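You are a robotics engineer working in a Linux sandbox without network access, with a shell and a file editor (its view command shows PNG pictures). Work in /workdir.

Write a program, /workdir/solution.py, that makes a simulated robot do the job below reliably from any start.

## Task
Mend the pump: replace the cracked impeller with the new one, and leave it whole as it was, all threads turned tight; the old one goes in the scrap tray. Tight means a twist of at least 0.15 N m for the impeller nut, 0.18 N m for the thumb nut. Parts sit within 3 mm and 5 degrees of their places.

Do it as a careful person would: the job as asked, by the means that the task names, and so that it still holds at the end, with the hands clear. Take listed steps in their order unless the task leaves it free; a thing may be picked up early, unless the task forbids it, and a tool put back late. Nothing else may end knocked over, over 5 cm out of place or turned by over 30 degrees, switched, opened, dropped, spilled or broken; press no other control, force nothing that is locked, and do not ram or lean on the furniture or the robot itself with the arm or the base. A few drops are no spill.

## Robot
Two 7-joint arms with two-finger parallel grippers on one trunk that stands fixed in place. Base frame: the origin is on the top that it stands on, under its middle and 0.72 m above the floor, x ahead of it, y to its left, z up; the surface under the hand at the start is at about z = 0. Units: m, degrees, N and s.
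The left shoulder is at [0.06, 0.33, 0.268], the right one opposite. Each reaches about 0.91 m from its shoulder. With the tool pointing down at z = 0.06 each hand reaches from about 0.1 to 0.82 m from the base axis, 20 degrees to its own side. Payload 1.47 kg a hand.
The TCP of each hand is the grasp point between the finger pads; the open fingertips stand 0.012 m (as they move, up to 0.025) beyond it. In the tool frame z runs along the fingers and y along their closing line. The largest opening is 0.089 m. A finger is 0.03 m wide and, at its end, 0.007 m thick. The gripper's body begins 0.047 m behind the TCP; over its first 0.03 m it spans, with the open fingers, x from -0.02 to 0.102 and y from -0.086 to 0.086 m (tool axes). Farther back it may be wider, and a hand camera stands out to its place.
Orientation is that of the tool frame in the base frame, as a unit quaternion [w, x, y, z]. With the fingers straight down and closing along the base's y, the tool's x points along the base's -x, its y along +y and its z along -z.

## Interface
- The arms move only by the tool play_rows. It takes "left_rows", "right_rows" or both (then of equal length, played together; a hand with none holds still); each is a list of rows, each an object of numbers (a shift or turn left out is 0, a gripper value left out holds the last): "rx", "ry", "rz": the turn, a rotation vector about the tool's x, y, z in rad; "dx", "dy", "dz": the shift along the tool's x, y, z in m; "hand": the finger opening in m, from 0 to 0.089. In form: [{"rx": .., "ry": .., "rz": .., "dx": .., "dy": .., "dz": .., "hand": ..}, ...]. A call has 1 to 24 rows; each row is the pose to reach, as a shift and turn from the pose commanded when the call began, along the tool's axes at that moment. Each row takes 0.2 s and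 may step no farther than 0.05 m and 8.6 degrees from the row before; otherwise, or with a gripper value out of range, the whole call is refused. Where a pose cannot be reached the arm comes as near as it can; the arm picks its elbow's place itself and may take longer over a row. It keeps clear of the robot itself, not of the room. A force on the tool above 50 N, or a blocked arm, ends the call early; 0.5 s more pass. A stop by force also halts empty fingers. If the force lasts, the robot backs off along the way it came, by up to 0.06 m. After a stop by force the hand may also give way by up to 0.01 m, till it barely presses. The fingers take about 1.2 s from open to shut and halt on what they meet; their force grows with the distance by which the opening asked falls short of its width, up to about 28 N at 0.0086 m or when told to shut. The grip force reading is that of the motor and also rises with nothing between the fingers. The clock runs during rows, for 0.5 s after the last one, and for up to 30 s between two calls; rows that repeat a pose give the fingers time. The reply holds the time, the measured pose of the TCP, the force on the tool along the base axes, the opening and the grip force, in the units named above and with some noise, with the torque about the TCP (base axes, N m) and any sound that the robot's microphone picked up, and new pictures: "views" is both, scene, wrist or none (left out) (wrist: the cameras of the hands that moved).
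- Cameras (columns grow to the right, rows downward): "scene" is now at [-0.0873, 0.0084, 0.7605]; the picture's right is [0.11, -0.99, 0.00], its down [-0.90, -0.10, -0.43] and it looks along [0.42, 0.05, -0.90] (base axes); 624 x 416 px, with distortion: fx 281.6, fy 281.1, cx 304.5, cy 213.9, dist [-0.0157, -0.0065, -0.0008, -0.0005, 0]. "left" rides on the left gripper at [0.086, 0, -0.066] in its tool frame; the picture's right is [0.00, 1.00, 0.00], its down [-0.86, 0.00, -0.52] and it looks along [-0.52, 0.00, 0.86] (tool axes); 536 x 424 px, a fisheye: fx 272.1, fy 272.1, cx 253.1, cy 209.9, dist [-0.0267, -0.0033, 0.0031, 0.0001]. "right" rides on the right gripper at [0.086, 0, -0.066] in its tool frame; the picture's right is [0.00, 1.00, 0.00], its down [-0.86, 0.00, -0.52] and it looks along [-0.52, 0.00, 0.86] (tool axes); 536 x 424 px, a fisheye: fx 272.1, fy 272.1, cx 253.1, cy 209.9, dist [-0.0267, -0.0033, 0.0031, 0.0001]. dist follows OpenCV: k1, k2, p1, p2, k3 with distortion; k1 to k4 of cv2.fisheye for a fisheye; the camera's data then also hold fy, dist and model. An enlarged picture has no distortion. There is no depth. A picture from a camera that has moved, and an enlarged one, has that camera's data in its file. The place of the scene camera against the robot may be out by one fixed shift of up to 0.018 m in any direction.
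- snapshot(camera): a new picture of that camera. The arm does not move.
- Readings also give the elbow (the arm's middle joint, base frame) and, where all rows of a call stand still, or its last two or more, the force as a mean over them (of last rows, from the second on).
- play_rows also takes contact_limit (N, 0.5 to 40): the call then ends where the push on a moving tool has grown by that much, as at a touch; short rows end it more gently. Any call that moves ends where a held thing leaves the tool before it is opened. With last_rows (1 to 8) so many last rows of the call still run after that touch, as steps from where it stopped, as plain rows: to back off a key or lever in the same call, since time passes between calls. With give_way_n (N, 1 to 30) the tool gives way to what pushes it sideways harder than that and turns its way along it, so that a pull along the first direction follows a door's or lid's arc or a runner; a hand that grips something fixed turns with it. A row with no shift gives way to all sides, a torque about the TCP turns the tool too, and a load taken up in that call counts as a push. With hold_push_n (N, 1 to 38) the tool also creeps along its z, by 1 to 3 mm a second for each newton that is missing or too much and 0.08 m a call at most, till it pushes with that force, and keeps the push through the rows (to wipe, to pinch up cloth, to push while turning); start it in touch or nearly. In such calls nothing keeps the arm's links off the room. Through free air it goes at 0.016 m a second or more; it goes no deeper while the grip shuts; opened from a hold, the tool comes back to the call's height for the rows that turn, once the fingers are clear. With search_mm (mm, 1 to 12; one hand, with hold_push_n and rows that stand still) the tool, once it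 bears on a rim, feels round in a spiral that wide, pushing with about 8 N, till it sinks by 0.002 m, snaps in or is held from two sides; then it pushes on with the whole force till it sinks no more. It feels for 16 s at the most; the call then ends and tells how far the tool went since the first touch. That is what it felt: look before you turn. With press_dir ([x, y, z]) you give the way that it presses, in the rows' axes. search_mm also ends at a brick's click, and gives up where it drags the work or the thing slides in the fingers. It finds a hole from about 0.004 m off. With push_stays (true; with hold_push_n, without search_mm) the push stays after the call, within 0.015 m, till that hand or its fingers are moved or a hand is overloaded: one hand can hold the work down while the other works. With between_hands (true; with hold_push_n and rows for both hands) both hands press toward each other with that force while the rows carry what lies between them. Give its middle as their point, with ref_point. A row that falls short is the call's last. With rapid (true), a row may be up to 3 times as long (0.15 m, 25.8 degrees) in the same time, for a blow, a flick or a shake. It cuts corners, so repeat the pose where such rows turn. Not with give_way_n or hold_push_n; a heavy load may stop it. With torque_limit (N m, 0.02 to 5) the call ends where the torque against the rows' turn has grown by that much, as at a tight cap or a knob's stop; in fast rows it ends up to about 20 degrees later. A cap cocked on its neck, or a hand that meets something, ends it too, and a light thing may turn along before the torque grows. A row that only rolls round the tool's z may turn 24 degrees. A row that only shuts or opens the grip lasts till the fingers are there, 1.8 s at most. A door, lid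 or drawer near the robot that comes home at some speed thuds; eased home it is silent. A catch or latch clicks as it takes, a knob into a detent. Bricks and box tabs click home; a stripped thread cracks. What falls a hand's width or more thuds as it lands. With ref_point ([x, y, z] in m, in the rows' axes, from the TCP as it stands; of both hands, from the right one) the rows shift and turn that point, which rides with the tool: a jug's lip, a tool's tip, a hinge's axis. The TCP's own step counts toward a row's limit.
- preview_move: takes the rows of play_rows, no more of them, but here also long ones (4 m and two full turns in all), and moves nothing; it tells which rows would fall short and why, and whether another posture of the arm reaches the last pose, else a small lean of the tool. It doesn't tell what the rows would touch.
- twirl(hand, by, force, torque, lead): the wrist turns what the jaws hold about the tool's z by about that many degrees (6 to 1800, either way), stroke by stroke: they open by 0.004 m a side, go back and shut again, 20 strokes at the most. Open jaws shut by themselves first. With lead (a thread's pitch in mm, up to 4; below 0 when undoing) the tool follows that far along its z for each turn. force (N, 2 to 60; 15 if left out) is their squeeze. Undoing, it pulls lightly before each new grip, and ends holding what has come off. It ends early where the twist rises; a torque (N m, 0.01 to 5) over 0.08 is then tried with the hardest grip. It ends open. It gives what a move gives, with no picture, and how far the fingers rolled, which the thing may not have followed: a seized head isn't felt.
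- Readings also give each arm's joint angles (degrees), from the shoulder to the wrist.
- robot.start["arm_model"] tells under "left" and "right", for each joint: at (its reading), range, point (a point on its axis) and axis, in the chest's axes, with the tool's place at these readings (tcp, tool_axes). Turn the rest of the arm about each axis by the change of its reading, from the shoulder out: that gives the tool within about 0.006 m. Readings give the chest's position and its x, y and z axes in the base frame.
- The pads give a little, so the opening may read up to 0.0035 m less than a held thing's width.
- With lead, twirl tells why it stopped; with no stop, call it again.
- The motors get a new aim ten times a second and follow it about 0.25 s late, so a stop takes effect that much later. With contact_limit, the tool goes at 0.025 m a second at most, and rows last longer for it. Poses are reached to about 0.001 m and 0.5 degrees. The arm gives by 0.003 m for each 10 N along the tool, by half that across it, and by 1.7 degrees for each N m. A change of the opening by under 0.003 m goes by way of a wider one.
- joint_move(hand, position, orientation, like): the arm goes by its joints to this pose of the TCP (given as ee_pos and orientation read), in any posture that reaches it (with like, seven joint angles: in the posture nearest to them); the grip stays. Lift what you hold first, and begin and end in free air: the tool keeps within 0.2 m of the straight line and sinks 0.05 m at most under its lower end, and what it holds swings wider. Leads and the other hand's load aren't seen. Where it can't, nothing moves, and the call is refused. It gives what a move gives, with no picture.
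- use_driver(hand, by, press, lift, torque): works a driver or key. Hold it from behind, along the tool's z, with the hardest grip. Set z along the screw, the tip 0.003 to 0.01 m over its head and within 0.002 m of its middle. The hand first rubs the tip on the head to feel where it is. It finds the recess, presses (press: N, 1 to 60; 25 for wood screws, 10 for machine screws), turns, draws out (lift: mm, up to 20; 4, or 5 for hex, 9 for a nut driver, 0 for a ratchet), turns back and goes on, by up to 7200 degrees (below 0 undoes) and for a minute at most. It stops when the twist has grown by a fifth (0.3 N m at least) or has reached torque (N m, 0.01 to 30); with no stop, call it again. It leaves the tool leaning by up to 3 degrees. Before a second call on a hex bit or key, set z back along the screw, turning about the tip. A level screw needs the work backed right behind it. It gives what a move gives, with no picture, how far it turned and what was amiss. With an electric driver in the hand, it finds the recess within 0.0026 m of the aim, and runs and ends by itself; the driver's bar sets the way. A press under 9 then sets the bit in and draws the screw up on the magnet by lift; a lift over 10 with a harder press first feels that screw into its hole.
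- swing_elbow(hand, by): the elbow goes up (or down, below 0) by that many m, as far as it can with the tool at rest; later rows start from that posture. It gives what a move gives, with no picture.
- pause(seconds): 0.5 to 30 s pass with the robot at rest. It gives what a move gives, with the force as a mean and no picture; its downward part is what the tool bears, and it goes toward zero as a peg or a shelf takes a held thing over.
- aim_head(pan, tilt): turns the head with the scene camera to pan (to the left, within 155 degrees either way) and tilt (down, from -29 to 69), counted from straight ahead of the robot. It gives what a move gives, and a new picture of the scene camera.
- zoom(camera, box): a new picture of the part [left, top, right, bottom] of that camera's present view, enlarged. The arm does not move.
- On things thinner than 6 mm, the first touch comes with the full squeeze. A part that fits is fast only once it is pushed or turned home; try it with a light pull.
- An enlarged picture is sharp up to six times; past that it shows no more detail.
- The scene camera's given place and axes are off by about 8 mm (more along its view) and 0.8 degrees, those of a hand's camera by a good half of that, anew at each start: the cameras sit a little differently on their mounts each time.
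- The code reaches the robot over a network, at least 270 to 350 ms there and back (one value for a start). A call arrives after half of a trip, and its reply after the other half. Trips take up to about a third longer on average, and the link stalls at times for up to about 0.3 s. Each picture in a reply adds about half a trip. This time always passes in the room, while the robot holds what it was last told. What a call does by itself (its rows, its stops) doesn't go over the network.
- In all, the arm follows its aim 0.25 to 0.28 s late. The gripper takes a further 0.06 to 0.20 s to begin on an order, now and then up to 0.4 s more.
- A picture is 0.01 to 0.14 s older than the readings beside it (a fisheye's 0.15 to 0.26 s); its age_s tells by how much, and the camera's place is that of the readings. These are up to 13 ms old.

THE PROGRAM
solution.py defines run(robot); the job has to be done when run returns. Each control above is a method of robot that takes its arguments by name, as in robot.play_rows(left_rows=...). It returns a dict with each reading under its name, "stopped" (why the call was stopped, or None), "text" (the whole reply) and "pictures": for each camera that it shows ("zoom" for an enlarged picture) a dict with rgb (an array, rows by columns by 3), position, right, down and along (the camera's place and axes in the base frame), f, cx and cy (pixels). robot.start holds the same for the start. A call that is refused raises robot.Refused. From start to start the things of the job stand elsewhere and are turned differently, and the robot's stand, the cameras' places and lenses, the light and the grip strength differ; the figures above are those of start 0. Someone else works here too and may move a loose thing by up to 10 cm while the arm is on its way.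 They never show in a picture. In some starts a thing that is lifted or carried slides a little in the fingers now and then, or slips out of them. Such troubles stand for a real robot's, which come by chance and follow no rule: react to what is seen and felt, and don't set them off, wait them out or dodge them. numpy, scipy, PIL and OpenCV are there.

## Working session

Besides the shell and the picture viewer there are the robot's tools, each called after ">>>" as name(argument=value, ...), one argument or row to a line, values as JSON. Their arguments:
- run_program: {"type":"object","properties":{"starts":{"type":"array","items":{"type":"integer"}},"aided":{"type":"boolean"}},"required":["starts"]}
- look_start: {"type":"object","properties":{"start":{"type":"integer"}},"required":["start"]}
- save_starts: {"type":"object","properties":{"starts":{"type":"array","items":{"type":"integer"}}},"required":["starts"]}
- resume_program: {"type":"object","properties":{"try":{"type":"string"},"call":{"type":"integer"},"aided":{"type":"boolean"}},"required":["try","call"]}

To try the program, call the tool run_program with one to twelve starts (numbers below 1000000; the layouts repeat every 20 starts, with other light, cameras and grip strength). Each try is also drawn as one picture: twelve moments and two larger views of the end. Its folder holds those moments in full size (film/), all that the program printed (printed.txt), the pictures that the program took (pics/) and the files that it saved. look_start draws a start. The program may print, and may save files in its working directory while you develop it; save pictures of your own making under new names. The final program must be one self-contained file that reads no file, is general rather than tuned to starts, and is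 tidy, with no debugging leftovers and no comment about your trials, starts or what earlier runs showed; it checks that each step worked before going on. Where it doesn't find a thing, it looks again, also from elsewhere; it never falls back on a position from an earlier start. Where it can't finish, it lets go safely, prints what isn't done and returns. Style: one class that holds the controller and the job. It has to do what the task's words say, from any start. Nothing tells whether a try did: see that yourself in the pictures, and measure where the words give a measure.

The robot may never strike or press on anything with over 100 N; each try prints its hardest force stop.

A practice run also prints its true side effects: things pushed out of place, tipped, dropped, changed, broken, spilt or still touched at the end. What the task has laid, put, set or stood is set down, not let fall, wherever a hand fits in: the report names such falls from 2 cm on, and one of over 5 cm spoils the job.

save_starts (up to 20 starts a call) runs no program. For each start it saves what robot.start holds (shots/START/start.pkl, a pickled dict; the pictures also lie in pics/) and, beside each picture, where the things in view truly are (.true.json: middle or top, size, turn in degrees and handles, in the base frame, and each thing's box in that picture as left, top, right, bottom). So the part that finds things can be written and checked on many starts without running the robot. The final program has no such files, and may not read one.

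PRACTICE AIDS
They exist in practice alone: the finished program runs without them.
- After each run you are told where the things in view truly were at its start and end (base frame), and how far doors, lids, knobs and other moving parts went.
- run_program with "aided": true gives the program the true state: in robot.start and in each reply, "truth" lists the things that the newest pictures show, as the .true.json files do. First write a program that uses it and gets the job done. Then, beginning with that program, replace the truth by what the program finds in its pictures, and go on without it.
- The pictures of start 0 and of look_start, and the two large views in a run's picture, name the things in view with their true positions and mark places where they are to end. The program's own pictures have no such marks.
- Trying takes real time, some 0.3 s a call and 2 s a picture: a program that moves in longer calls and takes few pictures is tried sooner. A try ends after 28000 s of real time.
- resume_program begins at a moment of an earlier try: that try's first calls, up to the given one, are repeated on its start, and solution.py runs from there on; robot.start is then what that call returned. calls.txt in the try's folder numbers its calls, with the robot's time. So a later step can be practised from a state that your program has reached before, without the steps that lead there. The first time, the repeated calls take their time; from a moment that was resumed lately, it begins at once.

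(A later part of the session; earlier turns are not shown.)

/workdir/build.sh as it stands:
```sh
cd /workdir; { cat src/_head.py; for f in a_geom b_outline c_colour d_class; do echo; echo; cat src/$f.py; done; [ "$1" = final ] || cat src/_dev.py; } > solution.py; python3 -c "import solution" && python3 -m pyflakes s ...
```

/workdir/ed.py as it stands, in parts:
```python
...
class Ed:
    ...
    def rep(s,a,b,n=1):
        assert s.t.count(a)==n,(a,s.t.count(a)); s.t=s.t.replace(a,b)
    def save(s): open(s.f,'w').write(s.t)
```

```bash
cd /workdir && sed -n 480,960p src/d_class.py
```

```text
                             "right": right, "down": down, "along": along}, self.hand)
        corners = project(view, middle + radius * np.vstack([view["axes"].T, -view["axes"].T]))
        size = np.array(lens["rgb"].shape[1::-1])
        half = np.clip(np.ptp(corners, axis=0).max() / 2, 30, size[1] / 2)
        centre = np.clip((corners.max(0) + corners.min(0)) / 2, half, size - half)
        box = np.rint([*(centre - half), *(centre + half)]).astype(int).tolist()
        return self.command("zoom", camera=self.hand, box=box)["pictures"]["zoom"]

    def trace(self, part, guess, reach, sweep=0):
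        """Look closely for an upright part. Gives the picture, the pixel of its top and its fitted pose, or None."""
        top = np.array([0, 0, part.face])
        picture = self.close_picture(guess[:3] + 0.8 * top, part.extent + reach + 0.004)
        view = self.view_of(picture, self.hand)
        pose, share = fit_outline(view, part.shape, guess, reach, sweep)
        rise, lean = (0.003, 7) if self.hand in self.mounts else (0.025, 12)
        if share < part.match or abs(pose[2] - guess[2]) > rise or np.hypot(*pose[4:]) > lean:
            return None
        return picture, project(view, pose[:3] + top), pose

    def locate(self, part, guess, reach, sweep=0):
        """The pose (x, y, z, turn) of a part that stands upright at the guess's height, or None."""
        traced = self.trace(part, guess, reach, sweep)
        if traced is None:
            return None
        picture, pixel, pose = traced
        place = on_plane(self.view_of(picture, self.hand), pixel, guess[2] + part.face)
        return np.array([*place[:2], guess[2], pose[3]])

    # Finding things

    def set_pump(self, studs):
        """Work out where each part belongs from the places of the near and the far stud."""
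        for part in self.things[:-1]:
            part.seat[[0, 1, 3]] = *studs.mean(0), heading_of(studs[1] - studs[0])
        for nut, stud in zip(self.thumb_nuts, studs):
            nut.seat[:2] = stud
        for part in self.things:
            if part.where == "pump":
                part.pose = part.seat.copy()

    def survey(self):
        self.views = [self.note_bench(view) for view in self.head_views()]
        sights = [studs for studs in map(pump_in, self.views) if studs is not None]
        for hand in BASES:
            if not sights:
                self.use(hand)
                sights = [studs for studs in map(pump_in, self.views_from_above(self.ready_pose()[:2]))
                          if studs is not None]
        if not sights:
            raise RuntimeError("no pump is seen")
        studs = sights[-1]
        self.helper, self.worker = sorted(BASES, key=lambda hand: np.linalg.norm(studs.mean(0) - BASES[hand]))
        self.set_pump(studs[np.argsort(np.linalg.norm(studs - BASES[self.worker], axis=1))])

    def calibrate(self):
        """From views of the thumb nuts from all sides, find the studs and how the hand's camera really sits."""
        self.use(self.worker)
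        middle, line = self.guard.seat[:2].copy(), self.wrist_yaw(self.guard.seat, self.guard.seat[3], 180)
        studs = np.array([nut.seat[:2] for nut in self.thumb_nuts])
        sights = []
        for shift, z, turn in ((0, 0.32, 0), (0, 0.22, 90), (0.03, 0.21, 45), (-0.03, 0.21, -45), (0, 0.22, -90)):
            place = studs.mean(0) + shift * unit(line)
            self.map_obstacles()
            yaw, room = self.roomiest_yaw(place, z, line + turn + np.array([0, 15, 30]) * np.sign(turn))
            if room < 0.01:
                continue
            self.travel([*place, z, yaw])
            for k, nut in enumerate(self.thumb_nuts):
                reach = 0.016 if any(sight[0] == k for sight in sights) else 0.04
                traced = self.trace(nut, np.array([*studs[k], *nut.seat[2:]]), reach)
                if traced:
                    sights.append((k, *traced[:2]))
                    studs[k] = on_plane(self.view_of(traced[0], self.hand), traced[1], STUD_NUT_TOP)[:2]

        def misses(unknown):
            self.mounts[self.hand] = unknown[:6]
            return np.concatenate([on_plane(self.view_of(picture, self.hand), pixel, STUD_NUT_TOP)[:2] * 1000
                                   - unknown[6:].reshape(2, 2)[k] for k, picture, pixel in sights])

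        if len(sights) < 6:
            raise RuntimeError("the thumb nuts are not seen clearly")
        unknown = least_squares(lambda u: np.r_[2 * np.arcsinh(misses(u) / 0.3), u[:3] / 5, u[3:6] / 0.5],
                                np.r_[np.zeros(6), studs.ravel() * 1000]).x
        studs = unknown[6:].reshape(2, 2) / 1000
        if (np.percentile(np.abs(misses(unknown)), 80) > 0.6
                or abs(np.linalg.norm(studs[1] - studs[0]) - 2 * STUD_OFFSET) > 0.0015):
            del self.mounts[self.hand]
            raise RuntimeError("the views of the thumb nuts disagree")
        self.set_pump(studs)
        self.bare[:] = False
        for view in self.views:
            view["position"] = view["position"] + [*(studs.mean(0) - middle), 0]
            self.note_bench(view)
        self.views = [*self.views_from_above(studs.mean(0)), *self.views]
        for thing in (self.new, self.tray):
            seen = [patch for view in self.views for patch in self.candidates(view, thing)
                    if thing is self.tray or three_bladed(patch)]
            if seen:
                thing.where, thing.pose = "bench", np.array([*seen[0].place[:2], 0, 0])

    def candidates(self, view, thing):
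        """Patches of the picture that may be the thing, on the bench or on the pump; the likeliest come first."""
        found = [patch for patch in patches(view, thing.colour, 0.6 * thing.height, thing.patch)
                 if patch.on_bench > 0.35]
        if thing.pose is not None and thing is not self.tray:
            found += [patch for z, holder in ((0.11, self.guard.seat), (0.02, self.tray.pose)) if holder is not None
                      for patch in patches(view, thing.colour, z, thing.patch)
                      if np.linalg.norm(patch.place[:2] - holder[:2]) < 0.12]
        twins = [other for other in self.things
                 if other is not thing and other.colour == thing.colour and other.where in ("bench", "pump")]
        found = [patch for patch in found if self.unblocked(view, patch.place) and all(
            np.linalg.norm(on_plane(view, patch.pixel, twin.pose[2] + 0.012)[:2] - twin.pose[:2]) > 0.02
            for twin in twins)]
        return sorted(found, key=lambda patch: (
            thing is self.new and not three_bladed(patch),
            -patch.on_bench if thing.pose is None else np.linalg.norm(patch.place[:2] - thing.pose[:2])))

    def search_views(self):
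        """Ever more pictures to look for a thing in: from where the hand is, from the head, then from all over."""
        if self.hand not in self.raised:
            hand, place = self.hand, self.aim[:2]
            yield self.hand_view()
            self.use(hand)
            yield from self.views_from_above(place)
        if not self.held:
            yield from list(self.head_views())[::-1]
            for hand, heading in itertools.product((self.worker, self.helper), (50, 80, 10, -40)):
                self.use(hand)
                yield from self.views_from_above(self.base + 0.36 * unit(-heading * np.sign(self.base[1])))

    def hands_for(self, place, first):
        """Work with each arm in turn that reaches the place, with empty fingers out of its camera's way."""
        for hand in [self.hand] if self.held else sorted(BASES, key=lambda other: other != first):
            if REACH[0] < np.linalg.norm(place[:2] - BASES[hand]) < REACH[1]:
                self.use(hand)
                if not self.held and self.gap < WIDE - 0.005:
                    self.move(grip=WIDE)
                yield hand

    def tray_pose(self):
        seen = patches(self.hand_view(), "orange", 0.025, self.tray.patch)
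        return np.array([*seen[0].place[:2], 0, 0]) if seen else None

    def hover(self, thing, hand):
        """Bring a hand, this one if it can, over the thing so that it could go down to it."""
        depth = self.old.depth + 0.05 if thing is self.tray else thing.depth
        for _ in self.hands_for(thing.pose, hand):
            self.map_obstacles(thing)
            yaw, room = self.roomiest_yaw(thing.pose, depth, thing.pose[3] + np.array([0, 180]))
            if thing is not self.guard or room < 0.015:
                yaw, room = self.roomiest_yaw(thing.pose, depth)
            if room > 0 and self.travel_over([*thing.pose[:2], depth + 0.06, yaw]):
                return True
        return False

    def travel_over(self, pose):
        """Go to the pose, or as little above it as there is room for; tells whether that was possible."""
        self.map_obstacles()
        return self.travel([*pose[:2], self.free_height(pose, 0.008), pose[3]], needed=False)

    def approach(self, thing, hand):
        """Stop over a thing and take its pose closely. Tells whether it stands upright about where it was thought to."""
        for _ in range(3):
            if thing.where != "bench" or not self.hover(thing, hand):
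                break
            pose = self.tray_pose() if thing is self.tray else self.locate(thing, thing.pose, 0.025, thing.period // 2)
            if pose is None:
                break
            change, thing.pose = pose - thing.pose, pose
            if np.linalg.norm(change[:2]) < 0.012 and (thing is not self.guard or abs(change[3]) < 15):
                return True
        thing.where = "lost"
        return False

    def inspect(self, part, place):
        """From views on all sides of the place, find how a stray part lies: its foot's middle and its axes, or None."""
        for _ in self.hands_for(place, self.worker):
            seen = []
            for turn in (-135, -45, 45, 135):
                yaw = self.wrist_yaw(place) + turn
                spot = place[:2] + 0.025 * unit(yaw) * (np.linalg.norm(place[:2] - self.base) > REACH[0] + 0.025)
                if not self.travel_over([*spot, place[2] + 0.07 + part.extent, yaw]):
                    continue
                view = self.hand_view()
                misses = [(np.linalg.norm(on_plane(view, patch.pixel, place[2]) - place), patch)
                          for patch in self.candidates(view, part)]
                miss, patch = min(misses, key=lambda pair: pair[0], default=(1, None))
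                if miss < 0.08:
                    seen.append(patch)
                if len(seen) > 1:
                    place = meeting_point([patch.view for patch in seen], [patch.pixel for patch in seen])
                    if not -0.02 < place[2] < 0.22:
                        return None
            if len(seen) > 1:
                foot, axes, overlap = fit_solid(seen, part.shape)
                if part.shape == "thumb nut" and abs(axes[2, 2]) > 0.9:
                    # Its outline is the same either way up, but it stands lower upside down.
                    middle = foot + 0.012 * axes[:, 2]
                    axes = turned([0, 180 * (middle[2] < 0.0095 and self.hand in self.mounts), 0])
                    foot = middle - 0.012 * axes[:, 2]
                return (foot, axes) if overlap > 0.5 else None
        return None

    def find(self, thing):
        """Search for a thing that is not where it was: its foot's middle and its axes."""
        tried = []
        for patch in (patch for view in self.search_views() for patch in self.candidates(view, thing)):
            if thing is self.tray:
                return patch.place * [1, 1, 0], np.eye(3)
            if all(np.linalg.norm(patch.place - place) > 0.025 for place in tried):
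                tried.append(patch.place)
                lie = self.inspect(thing, patch.place)
                if lie:
                    return lie
        raise RuntimeError(f"the {thing.name} is not found")

    def visit(self, thing, hand=None):
        """Find a thing wherever it is by now, have it stand upright on the bench, and stop over it."""
        for _ in range(4):
            if self.approach(thing, hand or self.worker):
                return
            foot, axes = self.find(thing)
            if axes[2, 2] > 0.9 and foot[2] < 0.015:
                in_tray = self.tray.where == "bench" and np.linalg.norm(foot[:2] - self.tray.pose[:2]) < 0.05
                thing.where, thing.pose = "bench", np.array([*foot[:2], TRAY_FLOOR * in_tray, heading_of(axes[:, 0])])
            if self.approach(thing, hand or self.worker):
                return
            if thing is not self.tray:
                self.rescue(thing, foot, axes)
        raise RuntimeError(f"the {thing.name} does not stand where a hand can get at it")

    # Handling parts

    def grasp(self, part, tcp=None, opening=None):
        """Go down round the part from above and shut the fingers on it, by default where it is held upright."""
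        part.askew = tcp is not None
        tcp = tcp if part.askew else part.pose[:3] + [0, 0, part.depth]
        opening = opening or part.width + (0.016 if self.hand in self.mounts else 0.026)
        self.move([*(tcp[:2] - self.aim[:2]), 0], grip=opening)
        if self.lower(tcp[2]) and self.tcp[2] > tcp[2] + (0.006 if part.askew else 0.002):
            raise RuntimeError(f"the fingers met something on their way to the {part.name}")
        self.centre(tcp[:2])
        self.move(grip=0)
        if self.gap < 0.008 or (not part.askew and abs(self.gap - part.width) > 0.004):
            raise RuntimeError(f"the fingers did not close on the {part.name}")

    def take(self, part):
        """Note that the part is in the hand, and lift it clear."""
        part.where, part.turn = "hand", part.pose[3] - self.yaw
        self.back_off(least=0.02)

    def draw_out(self, part):
        """Pull the gripped part up by feel, giving way wherever it binds."""
        top = self.aim[2] + 0.03
        for _ in range(4):
            if not self.lift(top - self.aim[2], pace=0.005, contact_limit=14):
                return
            self.give_way(self.feel())
        raise RuntimeError(f"the {part.name} does not come off")

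    def pick_up(self, part, hand):
        """Get the part into this hand; where only the other hand gets at it, that one passes it by way of the bench."""
        for _ in range(2):
            if self.held:
                self.lay_down(shared=self.hand != hand)
            self.visit(part, hand)
            self.grasp(part)
            self.take(part)
            if self.hand == hand:
                return
        raise RuntimeError(f"the {hand} hand cannot get at the {part.name}")

    def rescue(self, part, foot, axes):
        """Pick up a part that lies askew or on the pump, and set it on the bench as upright as the wrist can."""
        lean, heading = np.degrees(np.arccos(axes[2, 2].clip(-1, 1))), heading_of(axes[:, 2])
        hold, opening = part.depth - 0.016, part.width + 0.02
        if part.shape == "impeller" and lean > 60:
            hold, opening = 0.0095, WIDEST
        elif part is self.guard:
            hold += 0.011 * np.sin(np.radians(lean))
        tcp = foot + hold * axes[:, 2] + [0, 0, 0.016 if opening < WIDEST else 0.005]
        tcp[2] = max(tcp[2], 0.028)
        outward = self.wrist_yaw(tcp)
        turns = np.arange(-WRIST_LIMIT, WRIST_LIMIT + 1, 3)
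        poses = np.array([[*(tcp[:2] + shift * unit(outward + turn)), tcp[2], outward + turn]
                          for turn in turns for shift in (0, 0.007, -0.007)])
        self.map_obstacles(part)
        rooms = self.clearance(poses)
        aside = np.abs(wrap(poses[:, 3] - heading)) * (15 < lean < 165)
        best = np.argmax(np.minimum(rooms, 0.003) + 0.01 * np.minimum(rooms, 0.03) - 1e-5 * aside
                         - 5e-5 * np.minimum(aside, 180 - aside) - 0.3 * np.linalg.norm(poses[:, :3] - tcp, axis=1))
        if rooms[best] < -0.015 or not self.travel_over(poses[best] + [0, 0, 0.03 + part.extent, 0]):
            raise RuntimeError(f"the {part.name} lies where no hand fits in")
        part.pose = np.array([*foot, 0])
        self.grasp(part, poses[best, :3], opening)
        self.draw_out(part)
        self.take(part)
        righting = lean > 30 and aside[best] < 30 and self.hand == self.worker
        self.lay_down(self.hand != self.worker, min(lean, MOST_TILT) * righting)

    def lay_down(self, shared=False, tilt=0):
        """Set the held part on a free spot of the bench; a shared spot is in reach of both arms."""
        self.map_obstacles()
        places = GRID[::4, ::4, :2].reshape(-1, 2)
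        own, other = (np.linalg.norm(places - self.base * [1, side], axis=1) for side in (1, -1))
        places = places[(places[:, 0] > (0 if tilt else 0.15)) & (own > (0.23 if tilt else 0.27)) & (own < 0.6)
                        & (other > 0.27) & (other < (0.62 if shared else 2))]
        z = 0.08 + self.held.extent if tilt else self.held.depth
        poses = np.array([[*place, z, self.wrist_yaw(place) + side * turn]
                          for place in places for turn in range(75 if tilt else 0, 151, 15) for side in (1, -1)])
        if tilt:
            wrists = np.linalg.norm(poses[:, :2] - WRIST_ABOVE * unit(poses[:, 3]).T - self.base, axis=1)
            poses = poses[wrists < 0.58]
        rooms = self.clearance(poses, bool(tilt))
        best = np.argmax(np.minimum(rooms, 0.05) - 0.04 * np.linalg.norm(poses[:, :2] - self.aim[:2], axis=1)
                         - 1e-5 * np.abs(poses[:, 3] - self.yaw))
        if rooms[best] < 0.005:
            raise RuntimeError("there is no free spot on the bench")
        self.travel(poses[best] + [0, 0, 0 if tilt else 0.05, 0])
        self.move(tilt=tilt)
        self.set_down(poses[best, :2], 0)

    def set_down(self, place, floor):
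        part = self.held
        self.move([*(place - self.aim[:2]), 0])
        if not self.lower(floor + 0.015, 4) or self.tcp[2] > floor + part.depth + 0.035:
            self.bare[np.linalg.norm(GRID[..., :2] - place, axis=-1) < 0.03] = False
            raise RuntimeError(f"the {part.name} did not come down on a free surface")
        part.where, part.pose = "lost" if part.askew else "bench", np.array([*place, floor, self.yaw + part.turn])
        self.lift(0.06, grip=min(self.gap + 0.018, WIDEST))
        if part.askew:
            self.back_off()
            return
        pose = self.locate(part, part.pose, 0.012, 20)
        if pose is None:
            raise RuntimeError(f"the {part.name} is not seen standing where it was set down")
        part.pose = pose

    def over_seat(self, part):
        """Bring the hand over the part's place on the pump, turned so that a held part is the right way round."""
        self.use(self.worker)
        self.map_obstacles()
        z = 0.18 + part.depth if self.held else 0.22
        if hasattr(part, "pitch"):
            yaws = part.stroke[1:] if self.held else None
        elif self.held:
            yaws = part.seat[3] - part.turn + np.arange(0, 360, part.period)
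            if part is not self.guard:
                yaws = yaws[np.abs(wrap(yaws - self.guard.seat[3], 180)) < 62]
        else:
            yaws = self.guard.seat[3] + np.array([0, 180])
        self.travel([*part.seat[:2], z, self.roomiest_yaw(part.seat, z, yaws)[0]])

    def take_off(self, part):
        self.over_seat(part)
        if part.where == "pump":
            self.move(grip=WIDE)
            pose = self.locate(part, part.seat, 0.005, 60 if part is self.old else 10)
            if pose is None:
                raise RuntimeError(f"the {part.name} is not seen on the pump")
            if part is self.old:
                self.new.seat[3] = part.pose[3] = part.seat[3] + 60 * np.rint((pose[3] - part.seat[3]) / 60)
        if hasattr(part, "pitch"):
            self.unscrew(part)
        else:
            self.grasp(part)
            part.where = "loose"
            self.draw_out(part)
        self.take(part)

    def give_way(self, force):
        """Shift the hand sideways to where the force pushes it."""
        self.move([*np.clip(force[:2] * 0.00015, -0.0015, 0.0015), 0])

    def line_up(self, part):
        """See how the held part sits in the fingers, and bring it just over its seat, the right way round."""
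        self.over_seat(part)
        pose = self.locate(part, np.array([*(self.tcp - [0, 0, part.depth]), self.yaw + part.turn]), 0.006, 15)
        if pose is None or (hasattr(part, "pitch") and np.linalg.norm(pose[:2] - self.tcp[:2]) > 0.0022):
            raise RuntimeError(f"the {part.name} sits badly in the fingers")
        place = part.seat[:2] - (pose[:2] - self.tcp[:2])
        turn = 0 if hasattr(part, "pitch") else wrap(part.seat[3] - pose[3], 60)
        self.move([*place, part.seat[2] + part.depth + part.entry + 0.018] - self.aim, turn, turn_pace=8)

    def slide_on(self, part):
        """Lower the impeller on to its shaft, or the guard on to its studs, and let go once it is home."""
        self.line_up(part)
        home, rest = part.seat[2] + part.depth, self.force
        for wiggle in (0, 0, 3, -6, 3, 0):
            self.lower(home - 0.005, 8, 0.004)
            part.pose = np.array([*part.seat[:2], self.tcp[2] - part.depth, part.seat[3]])
            if self.tcp[2] < home + 0.002:
                break
            self.lift(-0.0015)
            force = self.feel() - rest
            self.lift(0.0045)
            self.give_way(force)
            self.move(turn=wiggle * (0.3 if part is self.guard else 1))
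        else:
            raise RuntimeError(f"the {part.name} does not go home")
        part.where = "loose"

    # Threads

    def on_thread(self, rest):
        """Whether a light pull on the gripped nut is resisted."""
        for rise in (0.003, 0.002, 0.002):
            self.lift(rise)
            if self.force[2] - rest[2] < -4:
                return True
        return False

    def unscrew(self, nut):
        """Undo a nut stroke by stroke; ends gripping it, free of its thread."""
        low, high = nut.stroke = self.turn_range(nut.seat[2] + nut.depth)
        rest = self.feel()
        self.move(turn=low - self.yaw)
        self.grasp(nut)
        nut.where = "loose"
        for _ in range(int(MOST_TURNS * 360 / (high - low))):
            rise = nut.pitch * (high - low) / 360
            self.move((0, 0, rise), high - low, grip=0)
            nut.pose[2] += rise
            if abs(self.gap - nut.width) > 0.004:
                nut.where = "lost"
                raise RuntimeError(f"the {nut.name} is no longer between the fingers")
            if nut.pose[2] > nut.seat[2] + nut.entry / 2 and not self.on_thread(rest):
                return
            self.move((0, 0, nut.pose[2] + nut.depth - self.aim[2]), low - high, grip=nut.width + 0.012)
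        raise RuntimeError(f"the {nut.name} does not come off")

    def start_thread(self, nut):
        """Set the held nut on its thread and turn it till a light pull no longer takes it off."""
        self.line_up(nut)
        (low, high), rest = nut.stroke, self.force
        for _ in range(4):
            if not self.lower(nut.seat[2] + nut.depth + nut.entry - 0.005, 6, 0.003):
                raise RuntimeError(f"the {nut.name} did not meet its thread")
            self.move((0, 0, -0.001 - nut.pitch * (self.yaw - low) / 360), low - self.yaw, torque_limit=0.1)
            nut.pose = np.array([*nut.seat[:2], self.tcp[2] - nut.depth, 0])
            if self.on_thread(rest):
                nut.where = "loose"
                return
            self.move(turn=high - self.yaw)
        raise RuntimeError(f"the {nut.name} does not start on its thread")

    def screw_on(self, nut):
        """Start the held nut on its thread, run it down and turn it tight."""
        self.start_thread(nut)
        low, high = nut.stroke
        self.move(grip=nut.width + 0.012)
        self.swing_to(np.array([*nut.seat[:2], nut.pose[2] + nut.depth, self.yaw]))
        for _ in range(int(MOST_TURNS * 360 / (high - low))):
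            z = max(nut.pose[2], nut.seat[2]) + nut.depth
            self.move((0, 0, z - self.aim[2]), high - self.yaw, grip=nut.width + 0.012)
            fall = min(nut.pitch * (high - low) / 360, z - nut.depth - nut.seat[2])
            stopped = self.move((0, 0, -fall), low - high, grip=nut.width - 0.004, torque_limit=SEATED_TWIST)
            left = nut.pose[2] - nut.seat[2] - nut.pitch * (high - self.yaw) / 360
            nut.pose[2] = nut.seat[2] + max(left, -0.002)
            if left < (0.003 if stopped else -0.002) and self.tighten(nut):
                return
        raise RuntimeError(f"the {nut.name} does not come tight")

    def tighten(self, nut):
        """Turn the nut slowly with the hardest grip; then tell whether, gripped anew, it withstands its twist."""
        low, high = nut.stroke
        for twist, turn in ((MOST_TWIST, 60), (nut.twist, 45)):
            self.move(grip=nut.width + 0.012)
            self.swing_to(np.array([*nut.seat[:2], nut.seat[2] + nut.depth, (low + high + turn) / 2]))
            withstood = self.move(turn=-turn, grip=0, turn_pace=3, torque_limit=twist)
        return withstood


def run(robot):
    PumpRepair(robot).run()
```

```bash
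cd /workdir && cat src/_dev.py stub.py t6.py ed.py lg.sh
```

```text
# ---- DEV ----
import sys, pickle, time, traceback
np.set_printoptions(precision=1, suppress=True, linewidth=200)
FITS = []; CAP = 1600
_fit = fit_outline
def fit_outline(view, shape, guess, *a, **k):
    pose, share = _fit(view, shape, guess, *a, **k)
    v = {x: y for x, y in view.items() if x != 'rgb'}; v['jpg'] = cv2.imencode('.jpg', view['rgb'], [1, 97])[1]
    FITS.append((v, shape, np.array(guess), a, k, pose, share))
    print('   FIT', len(FITS) - 1, shape, 'at', pose[:3] * 1000, 'd', (pose[:3] - guess[:3]) * 1000, pose[3:], 'q %.2f' % share)
    return pose, share
_solid = fit_solid
LIES = []
def fit_solid(seen, shape):
    foot, axes, q = _solid(seen, shape)
    LIES.append((shape, [(dict({x: y for x, y in p.view.items() if x not in ('rgb', 'tone')}, jpg=cv2.imencode('.jpg', p.view['rgb'], [1, 97])[1]), p.contour) for p in seen], foot, axes, q, Dev.truth.copy()))
    print('   LIE', len(LIES) - 1, shape, len(seen), 'foot', foot * 1000, 'lean %.0f head %.0f q %.2f' % (np.degrees(np.arccos(axes[2, 2])), heading_of(axes[:, 2]), q), [(t['centre'], t.get('tilt')) for n, t in Dev.truth.items() if n.split()[-1] == shape.split()[-1]])
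    return foot, axes, q
class Dev(PumpRepair):
    truth = {}
    n = 0
    def command(self, name, **k):
        try: r = super().command(name, **k)
        except RuntimeError as e: print('   REFUSED', name, k, e); raise
        self.n += 1
        if self.reading['time_s'] > CAP: raise ValueError('time cap')
        if r.get('truth'): Dev.truth = {'%d %s' % (i, t['name']): t for i, t in enumerate(r['truth'])}
        rows = [v for a, v in k.items() if a.endswith('_rows')]
        kk = {a: v for a, v in k.items() if not a.endswith('_rows') and a not in ('orientation', 'like', 'box', 'hand', 'position', 'camera', 'seconds')}
        if rows: kk['rows'] = '%d g%s %s' % (len(rows[0]), rows[0][0].get('hand'), np.array([rows[0][-1].get(x, 0) * s for x, s in (('dx', 1000), ('dy', 1000), ('dz', 1000), ('rz', -57.3), ('ry', 57.3))])[:5 if rows[0][-1].get('ry') else 4])
        extra = [l for l in r['text'].split('\n') if not l.startswith(('time_s', 'left_', 'right_', 'chest', 'head pan')) and 'joints allow' not in l and 'picture' not in l]
        h = self.hand; R = self.reading
        st = '' if not h or name in ('zoom', 'snapshot', 'preview_move') else '%s %s yaw %.0f F %s Tz %s gap %.1f' % (h[0], self.tcp * 1000, heading_of(self.tool_axes()[:, 0]), R[h + '_ft_force'], R[h + '_ft_torque'][2], self.gap * 1000)
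        if name == 'joint_move': st += ' q %s' % np.array(R[k['hand'] + '_joint angles']).astype(int)
        print('[%d] %.0f' % (self.n, R['time_s']), '<'.join(f.name for f in traceback.extract_stack()[-2:-5:-1]), kk or '', st, r['stopped'] or '', [x for x in extra if x != r['stopped']] or '')
        if name == 'zoom' and self.held: print('   TRUE in hand', [(t['name'], (t['centre'] - self.tcp) * 1000, t.get('tilt')) for t in r.get('truth', []) if np.linalg.norm(t.get('centre', 9) - self.tcp) < .06])
        return r
    def attempt(self, label, step, args):
        state = {k: v for k, v in self.__dict__.items() if k not in ('robot', 'views', 'room', 'reading')}
        pickle.dump(state, open('state_%03d.pkl' % self.n, 'wb'))
        print('STEP', label, 'call', self.n)
        ok = super().attempt(label, step, args)
        if self.levels is not None and 'take off the cr' in label or 'find the new' in label or not ok:
            h = sum((r == 0) * 1. for r in self.room) if self.room is not None else self.bare * 1.
            cv2.imwrite('map_%03d.png' % self.n, cv2.applyColorMap((h / h.max() * 255).astype(np.uint8)[::-1, ::-1], 2))
        return ok
def run(robot):
    out = sys.stdout; sys.stdout = open('log.txt', 'w', buffering=1); t = time.process_time()
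    try: Dev(robot).run()
    except Exception: print(traceback.format_exc())
    finally:
        pickle.dump(FITS, open('fits.pkl', 'wb')); pickle.dump(LIES, open('lies.pkl', 'wb')); print('cwd', __import__('os').getcwd(), file=open('cwd.txt', 'w')); sys.stdout = out
        L = open('log.txt').read().split('\n'); print('\n'.join([L[-2][:60] or L[-3]]), 'troubles', sum(l.startswith('Trouble') for l in L))
import pickle, numpy as np, cv2, time, sys
import solution as S
from scipy.spatial.transform import Rotation as R
class Stub:
    class Refused(Exception): pass
    def __init__(s):
        s.start=pickle.load(open('shots/0/start.pkl','rb')); s.r=dict(s.start); s.r['text']=''; s.floor=.027; s.w=.025
    def set(s,h,p,A): s.r[h+'_ee_pos']=list(p); s.r[h+'_orientation']=list(np.roll(R.from_matrix(A).as_quat(),1))
    def joint_move(s,hand,position,orientation,like): s.r[hand+'_ee_pos']=position; s.r[hand+'_orientation']=orientation; s.r['stopped']=None; return dict(s.r)
    def pause(s,**k): return dict(s.r,stopped=None)
    def preview_move(s,**k): return dict(text='every row is in reach',stopped=None)
    def play_rows(s,left_rows=None,right_rows=None,**k):
        h='left' if left_rows else 'right'; rows=left_rows or right_rows; assert len(rows)<=24,len(rows)
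        p=np.array(s.r[h+'_ee_pos']); A=R.from_quat(np.roll(s.r[h+'_orientation'],-1)).as_matrix(); s.r['stopped']=None
        for r in rows:
            if 'hand' in r: assert 0<=r['hand']<=.089; s.r[h+'_finger_gap']=max(r['hand'],s.w)
        r=rows[-1]; q=p+A@[r.get(x,0) for x in('dx','dy','dz')]
        if q[2]<s.floor and 'contact_limit' in k: q[2]=s.floor; s.r['stopped']='touch'
        if k.get('torque_limit',0)>.2: s.r['stopped']='torque measured'
        s.set(h,q,A@R.from_rotvec([r.get(x,0) for x in('rx','ry','rz')]).as_matrix()); return dict(s.r)
def load(f,cls=None):
    rb=Stub(); P=(cls or S.Dev)(rb); st=pickle.load(open(f,'rb'))
    for k in ('hand','worker','helper','raised','aim','yaw','mounts','bare'): setattr(P,k,st[k])
    for a,b in zip(P.things,st['things']): a.where,a.pose,a.seat=b.where,b.pose,b.seat; a.turn=getattr(b,'turn',0); a.stroke=getattr(b,'stroke',None)
    rb.set(P.hand,P.aim,S.tool_frame(P.yaw)); P.reading.update(rb.r); return P
def mapimg(P):
    h=sum((r==0)*1. for r in P.room); return cv2.applyColorMap((h/h.max()*255).astype(np.uint8)[::-1,::-1],2)
if __name__=='__main__':
    P=load('runs/014_start0/state_313.pkl'); P.cap_nut.where='lost'; t=time.time()
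    P.map_obstacles(); print('map',time.time()-t); cv2.imwrite('pics/map.png',mapimg(P))
    P.rescue(P.cap_nut,np.array([.259,-.094,.0125]),S.turned([-90,0,0])); print(time.time()-t)
    P.cap_nut.where='bench'; P.locate=lambda p,g,*a: np.array(g,float); P.cap_nut.stroke=[-74,226]; P.on_thread=lambda r: True
    P.pick_up(P.cap_nut,P.worker); P.robot.floor=.144; P.screw_on(P.cap_nut)
    F = pickle.load(open('runs/014_start3/fits.pkl','rb'))
    for i in (3,4,14,23,26,29):
        v,shape,guess,a,k,pose,share=F[i]; v['rgb']=cv2.imdecode(v['jpg'],1); S.fit_outline(v,shape,guess,*a)
    import json
    from PIL import Image
    seen={}
    for n in ('378','406','413','421'):
        c=json.load(open(f'runs/014_start0/pics/{n}_right.json')); c['rgb']=np.array(Image.open(f'runs/014_start0/pics/{n}_right.png').convert('RGB')); c['position']=np.array(c['position'])
        P.reading['right_elbow']=[.06,-.33,.55]; P.reading['left_elbow']=[.06,.33,.55]
        v=P.wide_view({'pictures':{'right':c}},'right'); P.cap_nut.pose=np.array([.25,-.08,0,0])
        for p in P.things[:-1]:
            cs=P.candidates(v,p)
            if cs: seen.setdefault(p.name,(p,[]))[1].append(cs[0])
    for p,s in seen.values():
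        if len(s)>1: t=time.time(); print(p.name,p.pose*1000); S.fit_solid(s,p.shape); print(time.time()-t)
    c=json.load(open('runs/014_start0/pics/390_scene.json')); v=dict(c); v['position']=np.array(c['position']); v['axes']=np.column_stack([c['right'],c['down'],c['along']])
    print(1000*(S.on_plane(v,[(251.7,57.5),(355.8,139.2)],.265)-S.on_plane(v,[(230,143.3),(310,221.7)],0)))
from stub import *
import sys
for f in sys.argv[1:]:
    P=load(f); P.cap_nut.where='hand'; P.cap_nut.askew=True; P.map_obstacles()
    places = S.GRID[::4, ::4, :2].reshape(-1, 2); own=np.linalg.norm(places-P.base,axis=1); places=places[(places[:,0]>.05)&(own>.22)&(own<.65)]
    poses=np.array([[*p,.096,P.wrist_yaw(p)+t,t] for p in places for t in range(-165,166,15) if abs(t)>=60])
    w=np.linalg.norm(poses[:,:2]-S.WRIST_ABOVE*S.unit(poses[:,3]).T-P.base,axis=1)
    r=P.clearance(poses[:,:4],True)
    for i in np.argsort(-r)[:12]: print(poses[i,:2]*1000,poses[i,3:],'wrist %.2f room %.3f'%(w[i],r[i]))
    for d in S.TILTED_DISCS:
        T=S.TILTED_DISCS; S.TILTED_DISCS=[d]; print(d,P.clearance([.16,-.12,.096,160],True)*1000); S.TILTED_DISCS=T
print(P.levels*1000)
import re
class Ed:
    def __init__(s,f='src/d_class.py'): s.f=f; s.t=open(f).read()
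    def span(s,name):
        m=re.search(r'^( *)def %s\('%name,s.t,re.M); assert m,name
        e=re.compile(r'\n\n+(?= {0,%d}\S)'%len(m.group(1))).search(s.t,m.end())
        return m.start(), (e.start()+1 if e else len(s.t))
    def put(s,name,text):
        a,b=s.span(name); text=text.strip('\n')
        s.t=s.t[:a]+(text+'\n'+s.t[b:] if text else s.t[b:].lstrip('\n'))
    def rep(s,a,b,n=1):
        assert s.t.count(a)==n,(a,s.t.count(a)); s.t=s.t.replace(a,b)
    def save(s): open(s.f,'w').write(s.t)
# usage: lg.sh run from to
awk -v a=$2 -v b=$3 '/^\[[0-9]+\]/{n=substr($1,2)+0} n>=a && n<=b' runs/$1/log.txt | grep -v -E "close_picture|hand_view<" | sed -E "s/'rows': //; s/[{}']//g; s/ +/ /g; s/\[ /[/g; s/ \]/]/g; s/gNone //; s/joint_move<swing_to/JM/; s/move<//; s/contact_limit/CL/; s/torque_limit/TL/; s/, /,/g" | cut -c1-${4:-170}
```

```bash
cd /workdir && python3 - <<'E'
from ed import *
e=Ed()
e.rep("(places[:, 0] > (0 if tilt else 0.15)) & (own > (0.23 if tilt else 0.27))","(places[:, 0] > (0.05 if tilt else 0.15)) & (own > (0.22 if tilt else 0.27))")
e.rep("range(75 if tilt else 0, 151, 15)","range(60 if tilt else 0, 151, 15)")
e.rep("poses = poses[wrists < 0.58]","poses = poses[(wrists > 0.22) & (wrists < 0.58)]")
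e.save()
E
bash build.sh && timeout 500 python3 stub.py 2>&1 | cut -c1-200 | tail -70
```

```text
1370 solution.py
[7] 0 move<lift<draw_out {'contact_limit': 14, 'rows': '6 gNone [  0.   0. -30.  -0.]'} r [258.3 -89.   58.5] yaw 84 F [-0.4, 0.1, 0.4] Tz 0.0 gap 25.0  ['']
[8] 0 move<lift<back_off {'rows': '2 gNone [  0.   0. -20.  -0.]'} r [258.3 -89.   78.5] yaw 84 F [-0.4, 0.1, 0.4] Tz 0.0 gap 25.0  ['']
[9] 0 joint_move<swing_to<travel  r [120. -90.  96.] yaw 16 F [-0.4, 0.1, 0.4] Tz 0.0 gap 25.0 q [  47    8    4   87    0   83 -128]  ['']
[10] 0 move<lay_down<rescue {'rows': '12 gNone [ 0.  0.  0. -0. 70.]'} r [120. -90.  96.] yaw 16 F [-0.4, 0.1, 0.4] Tz 0.0 gap 25.0  ['']
[11] 0 move<lift<lower {'contact_limit': 4, 'rows': '17 gNone [-76.1   0.   27.7  -0. ]'} r [120. -90.  27.] yaw 16 F [-0.4, 0.1, 0.4] Tz 0.0 gap 25.0 touch ['']
[12] 0 move<lift<set_down {'rows': '4 g0.043 [ 56.4   0.  -20.5  -0. ]'} r [120. -90.  87.] yaw 16 F [-0.4, 0.1, 0.4] Tz 0.0 gap 43.0  ['']
[13] 0 move<lift<back_off {'rows': '4 gNone [ 68.6   0.  -25.   -0. ]'} r [120. -90. 160.] yaw 16 F [-0.4, 0.1, 0.4] Tz 0.0 gap 43.0  ['']
[14] 0 move<back_off<set_down {'rows': '12 gNone [  0.   0.   0.  -0. -70.]'} r [120. -90. 160.] yaw 16 F [-0.4, 0.1, 0.4] Tz 0.0 gap 43.0  ['']
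1.4175970554351807
[15] 0 move<hands_for<hover {'rows': '1 g0.07 [ 0.  0.  0. -0.]'} r [120. -90. 160.] yaw 16 F [-0.4, 0.1, 0.4] Tz 0.0 gap 70.0  ['']
[16] 0 joint_move<swing_to<travel  r [120. -90.  88.] yaw -44 F [-0.4, 0.1, 0.4] Tz 0.0 gap 70.0 q [  47    8    4   87    0   83 -128]  ['']
[17] 0 move<grasp<pick_up {'rows': '1 g0.04 [ 0.  0.  0. -0.]'} r [120. -90.  88.] yaw -44 F [-0.4, 0.1, 0.4] Tz 0.0 gap 40.0  ['']
[18] 0 move<lift<lower {'contact_limit': 5, 'rows': '12 gNone [ 0.  0. 60. -0.]'} r [120. -90.  28.] yaw -44 F [-0.4, 0.1, 0.4] Tz 0.0 gap 40.0  ['']
[19] 0 move<grasp<pick_up {'rows': '1 g0 [ 0.  0.  0. -0.]'} r [120. -90.  28.] yaw -44 F [-0.4, 0.1, 0.4] Tz 0.0 gap 25.0  ['']
[20] 0 move<lift<back_off {'rows': '2 gNone [  0.   0. -20.  -0.]'} r [120. -90.  48.] yaw -44 F [-0.4, 0.1, 0.4] Tz 0.0 gap 25.0  ['']
[21] 0 joint_move<swing_to<travel  r [120. -90. 138.] yaw -44 F [-0.4, 0.1, 0.4] Tz 0.0 gap 25.0 q [  47    8    4   87    0   83 -128]  ['']
[22] 0 joint_move<swing_to<travel  r [170.5 113.7 208. ] yaw -134 F [-0.4, 0.1, 0.4] Tz 0.0 gap 25.0 q [  47    8    4   87    0   83 -128]  ['']
[23] 0 move<line_up<start_thread {'rows': '3 gNone [ 0. -0. 45. -0.]'} r [170.5 113.7 163. ] yaw -134 F [-0.4, 0.1, 0.4] Tz 0.0 gap 25.0  ['']
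[24] 0 move<lift<lower {'contact_limit': 6, 'rows': '8 gNone [ 0.  0. 23. -0.]'} r [170.5 113.7 144. ] yaw -134 F [-0.4, 0.1, 0.4] Tz 0.0 gap 25.0 touch ['']
[25] 0 move<start_thread<screw_on {'torque_limit': 0.1, 'rows': '14 gNone [   0.     0.     1.8 -300. ]'} r [170.5 113.7 142.2] yaw -74 F [-0.4, 0.1, 0.4] Tz 0.0 gap 25.0  ['']
[26] 0 move<screw_on<<module> {'rows': '1 g0.036000000000000004 [ 0.  0.  0. -0.]'} r [170.5 113.7 142.2] yaw -74 F [-0.4, 0.1, 0.4] Tz 0.0 gap 36.0  ['']
[27] 0 joint_move<swing_to<screw_on  r [170.5 113.7 142.2] yaw -74 F [-0.4, 0.1, 0.4] Tz 0.0 gap 36.0 q [  47    8    4   87    0   83 -128]  ['']
[28] 0 move<screw_on<<module> {'rows': '15 g0.036000000000000004 [  0.   0.   0. 300.]'} r [170.5 113.7 142.2] yaw -134 F [-0.4, 0.1, 0.4] Tz 0.0 gap 36.0  ['']
[29] 0 move<screw_on<<module> {'torque_limit': 0.08, 'rows': '15 g0.02 [   0.     0.     0.8 -300. ]'} r [170.5 113.7 141.3] yaw -74 F [-0.4, 0.1, 0.4] Tz 0.0 gap 25.0  ['']
[30] 0 move<screw_on<<module> {'rows': '15 g0.036000000000000004 [  0.   0.   0. 300.]'} r [170.5 113.7 141.3] yaw -134 F [-0.4, 0.1, 0.4] Tz 0.0 gap 36.0  ['']
[31] 0 move<screw_on<<module> {'torque_limit': 0.08, 'rows': '15 g0.02 [   0.     0.     0.8 -300. ]'} r [170.5 113.7 140.5] yaw -74 F [-0.4, 0.1, 0.4] Tz 0.0 gap 25.0  ['']
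[32] 0 move<screw_on<<module> {'rows': '15 g0.036000000000000004 [  0.   0.   0. 300.]'} r [170.5 113.7 140.5] yaw -134 F [-0.4, 0.1, 0.4] Tz 0.0 gap 36.0  ['']
[33] 0 move<screw_on<<module> {'torque_limit': 0.08, 'rows': '15 g0.02 [   0.     0.     0.8 -300. ]'} r [170.5 113.7 139.7] yaw -74 F [-0.4, 0.1, 0.4] Tz 0.0 gap 25.0  ['']
[34] 0 move<screw_on<<module> {'rows': '15 g0.036000000000000004 [  0.   0.   0. 300.]'} r [170.5 113.7 139.7] yaw -134 F [-0.4, 0.1, 0.4] Tz 0.0 gap 36.0  ['']
[35] 0 move<screw_on<<module> {'torque_limit': 0.08, 'rows': '15 g0.02 [   0.     0.     0.8 -300. ]'} r [170.5 113.7 138.8] yaw -74 F [-0.4, 0.1, 0.4] Tz 0.0 gap 25.0  ['']
[36] 0 move<screw_on<<module> {'rows': '15 g0.036000000000000004 [  0.   0.   0. 300.]'} r [170.5 113.7 138.8] yaw -134 F [-0.4, 0.1, 0.4] Tz 0.0 gap 36.0  ['']
[37] 0 move<screw_on<<module> {'torque_limit': 0.08, 'rows': '15 g0.02 [   0.     0.     0.8 -300. ]'} r [170.5 113.7 138. ] yaw -74 F [-0.4, 0.1, 0.4] Tz 0.0 gap 25.0  ['']
[38] 0 move<screw_on<<module> {'rows': '15 g0.036000000000000004 [  0.   0.   0. 300.]'} r [170.5 113.7 138. ] yaw -134 F [-0.4, 0.1, 0.4] Tz 0.0 gap 36.0  ['']
[39] 0 move<screw_on<<module> {'torque_limit': 0.08, 'rows': '15 g0.02 [   0.    0.    0. -300.]'} r [170.5 113.7 138. ] yaw -74 F [-0.4, 0.1, 0.4] Tz 0.0 gap 25.0  ['']
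[40] 0 move<screw_on<<module> {'rows': '15 g0.036000000000000004 [  0.   0.   0. 300.]'} r [170.5 113.7 138. ] yaw -134 F [-0.4, 0.1, 0.4] Tz 0.0 gap 36.0  ['']
[41] 0 move<screw_on<<module> {'torque_limit': 0.08, 'rows': '15 g0.02 [   0.    0.    0. -300.]'} r [170.5 113.7 138. ] yaw -74 F [-0.4, 0.1, 0.4] Tz 0.0 gap 25.0  ['']
[42] 0 move<screw_on<<module> {'rows': '15 g0.036000000000000004 [  0.   0.   0. 300.]'} r [170.5 113.7 138. ] yaw -134 F [-0.4, 0.1, 0.4] Tz 0.0 gap 36.0  ['']
[43] 0 move<screw_on<<module> {'torque_limit': 0.08, 'rows': '15 g0.02 [   0.    0.    0. -300.]'} r [170.5 113.7 138. ] yaw -74 F [-0.4, 0.1, 0.4] Tz 0.0 gap 25.0  ['']
[44] 0 move<tighten<screw_on {'rows': '1 g0.036000000000000004 [ 0.  0.  0. -0.]'} r [170.5 113.7 138. ] yaw -74 F [-0.4, 0.1, 0.4] Tz 0.0 gap 36.0  ['']
[45] 0 joint_move<swing_to<tighten  r [170.5 113.7 138. ] yaw 106 F [-0.4, 0.1, 0.4] Tz 0.0 gap 36.0 q [  47    8    4   87    0   83 -128]  ['']
[46] 0 move<tighten<screw_on {'torque_limit': 0.4, 'rows': '21 g0 [  0.   0.   0. -60.]'} r [170.5 113.7 138. ] yaw 46 F [-0.4, 0.1, 0.4] Tz 0.0 gap 25.0 torque measured ['']
[47] 0 move<tighten<screw_on {'rows': '1 g0.036000000000000004 [ 0.  0.  0. -0.]'} r [170.5 113.7 138. ] yaw 46 F [-0.4, 0.1, 0.4] Tz 0.0 gap 36.0  ['']
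[48] 0 joint_move<swing_to<tighten  r [170.5 113.7 138. ] yaw 98 F [-0.4, 0.1, 0.4] Tz 0.0 gap 36.0 q [  47    8    4   87    0   83 -128]  ['']
[49] 0 move<tighten<screw_on {'torque_limit': 0.22, 'rows': '16 g0 [  0.   0.   0. -45.]'} r [170.5 113.7 138. ] yaw 54 F [-0.4, 0.1, 0.4] Tz 0.0 gap 25.0 torque measured ['']
   FIT 0 thumb nut at [320.5 195.9 144.1] d [-2.   3.4  4.1] [45.2  1.   0.6] q 0.96
   FIT 1 thumb nut at [233.8 107.2 145.1] d [1.4 4.2 5.1] [45.2  1.9  1.1] q 0.52
   FIT 2 thumb nut at [319.9 193.8 140.9] d [0.  1.  0.9] [44.8  1.7 -0.5] q 0.90
   FIT 3 impeller at [274.2 150.4 180.7] d [-0.5  2.   1.1] [-19.6   2.2  -0.3] q 0.56
   FIT 4 cap nut at [274.3 147.8 183. ] d [-1.5 -0.6  1.1] [89.7 -2.5  3.3] q 0.79
   FIT 5 guard at [273.5 148.4 179.6] d [-0.8 -0.3 -0.1] [45.   0.1  0.1] q 0.70
near thumb nut [    320.7    -249.8       0.  -168304.9]
   LIE 0 thumb nut 4 foot [ 317.4 -236.7   13.4] lean 77 head -66 q 0.80 []
0.5282723903656006
far thumb nut [   219.7   -108.2      0.  -33244.1]
   LIE 1 thumb nut 4 foot [ 211.7 -102.3   17.5] lean 113 head -30 q 0.86 []
0.4462604522705078
guard [   320.9    210.3      0.  -25700.7]
   LIE 2 guard 3 foot [322.2 219.1   5.1] lean 11 head -95 q 0.88 []
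1.6399879455566406
impeller nut [250. -80.   0.   0.]
   LIE 3 cap nut 4 foot [267.  -90.6  16.3] lean 97 head 130 q 0.77 []
0.4357452392578125
cracked impeller [ 220.5  -30.7    0.  1686.2]
   LIE 4 impeller 4 foot [222.1 -29.7   0. ] lean 4 head -158 q 0.89 []
1.9020264148712158
new impeller [   170.5    113.7     79.8 -14818.8]
   LIE 5 impeller 4 foot [171.2 113.9  81.4] lean 1 head 90 q 0.88 []
1.7312395572662354
[[  83.9 -113.   265. ]
 [  84.5 -103.3  265. ]]
```

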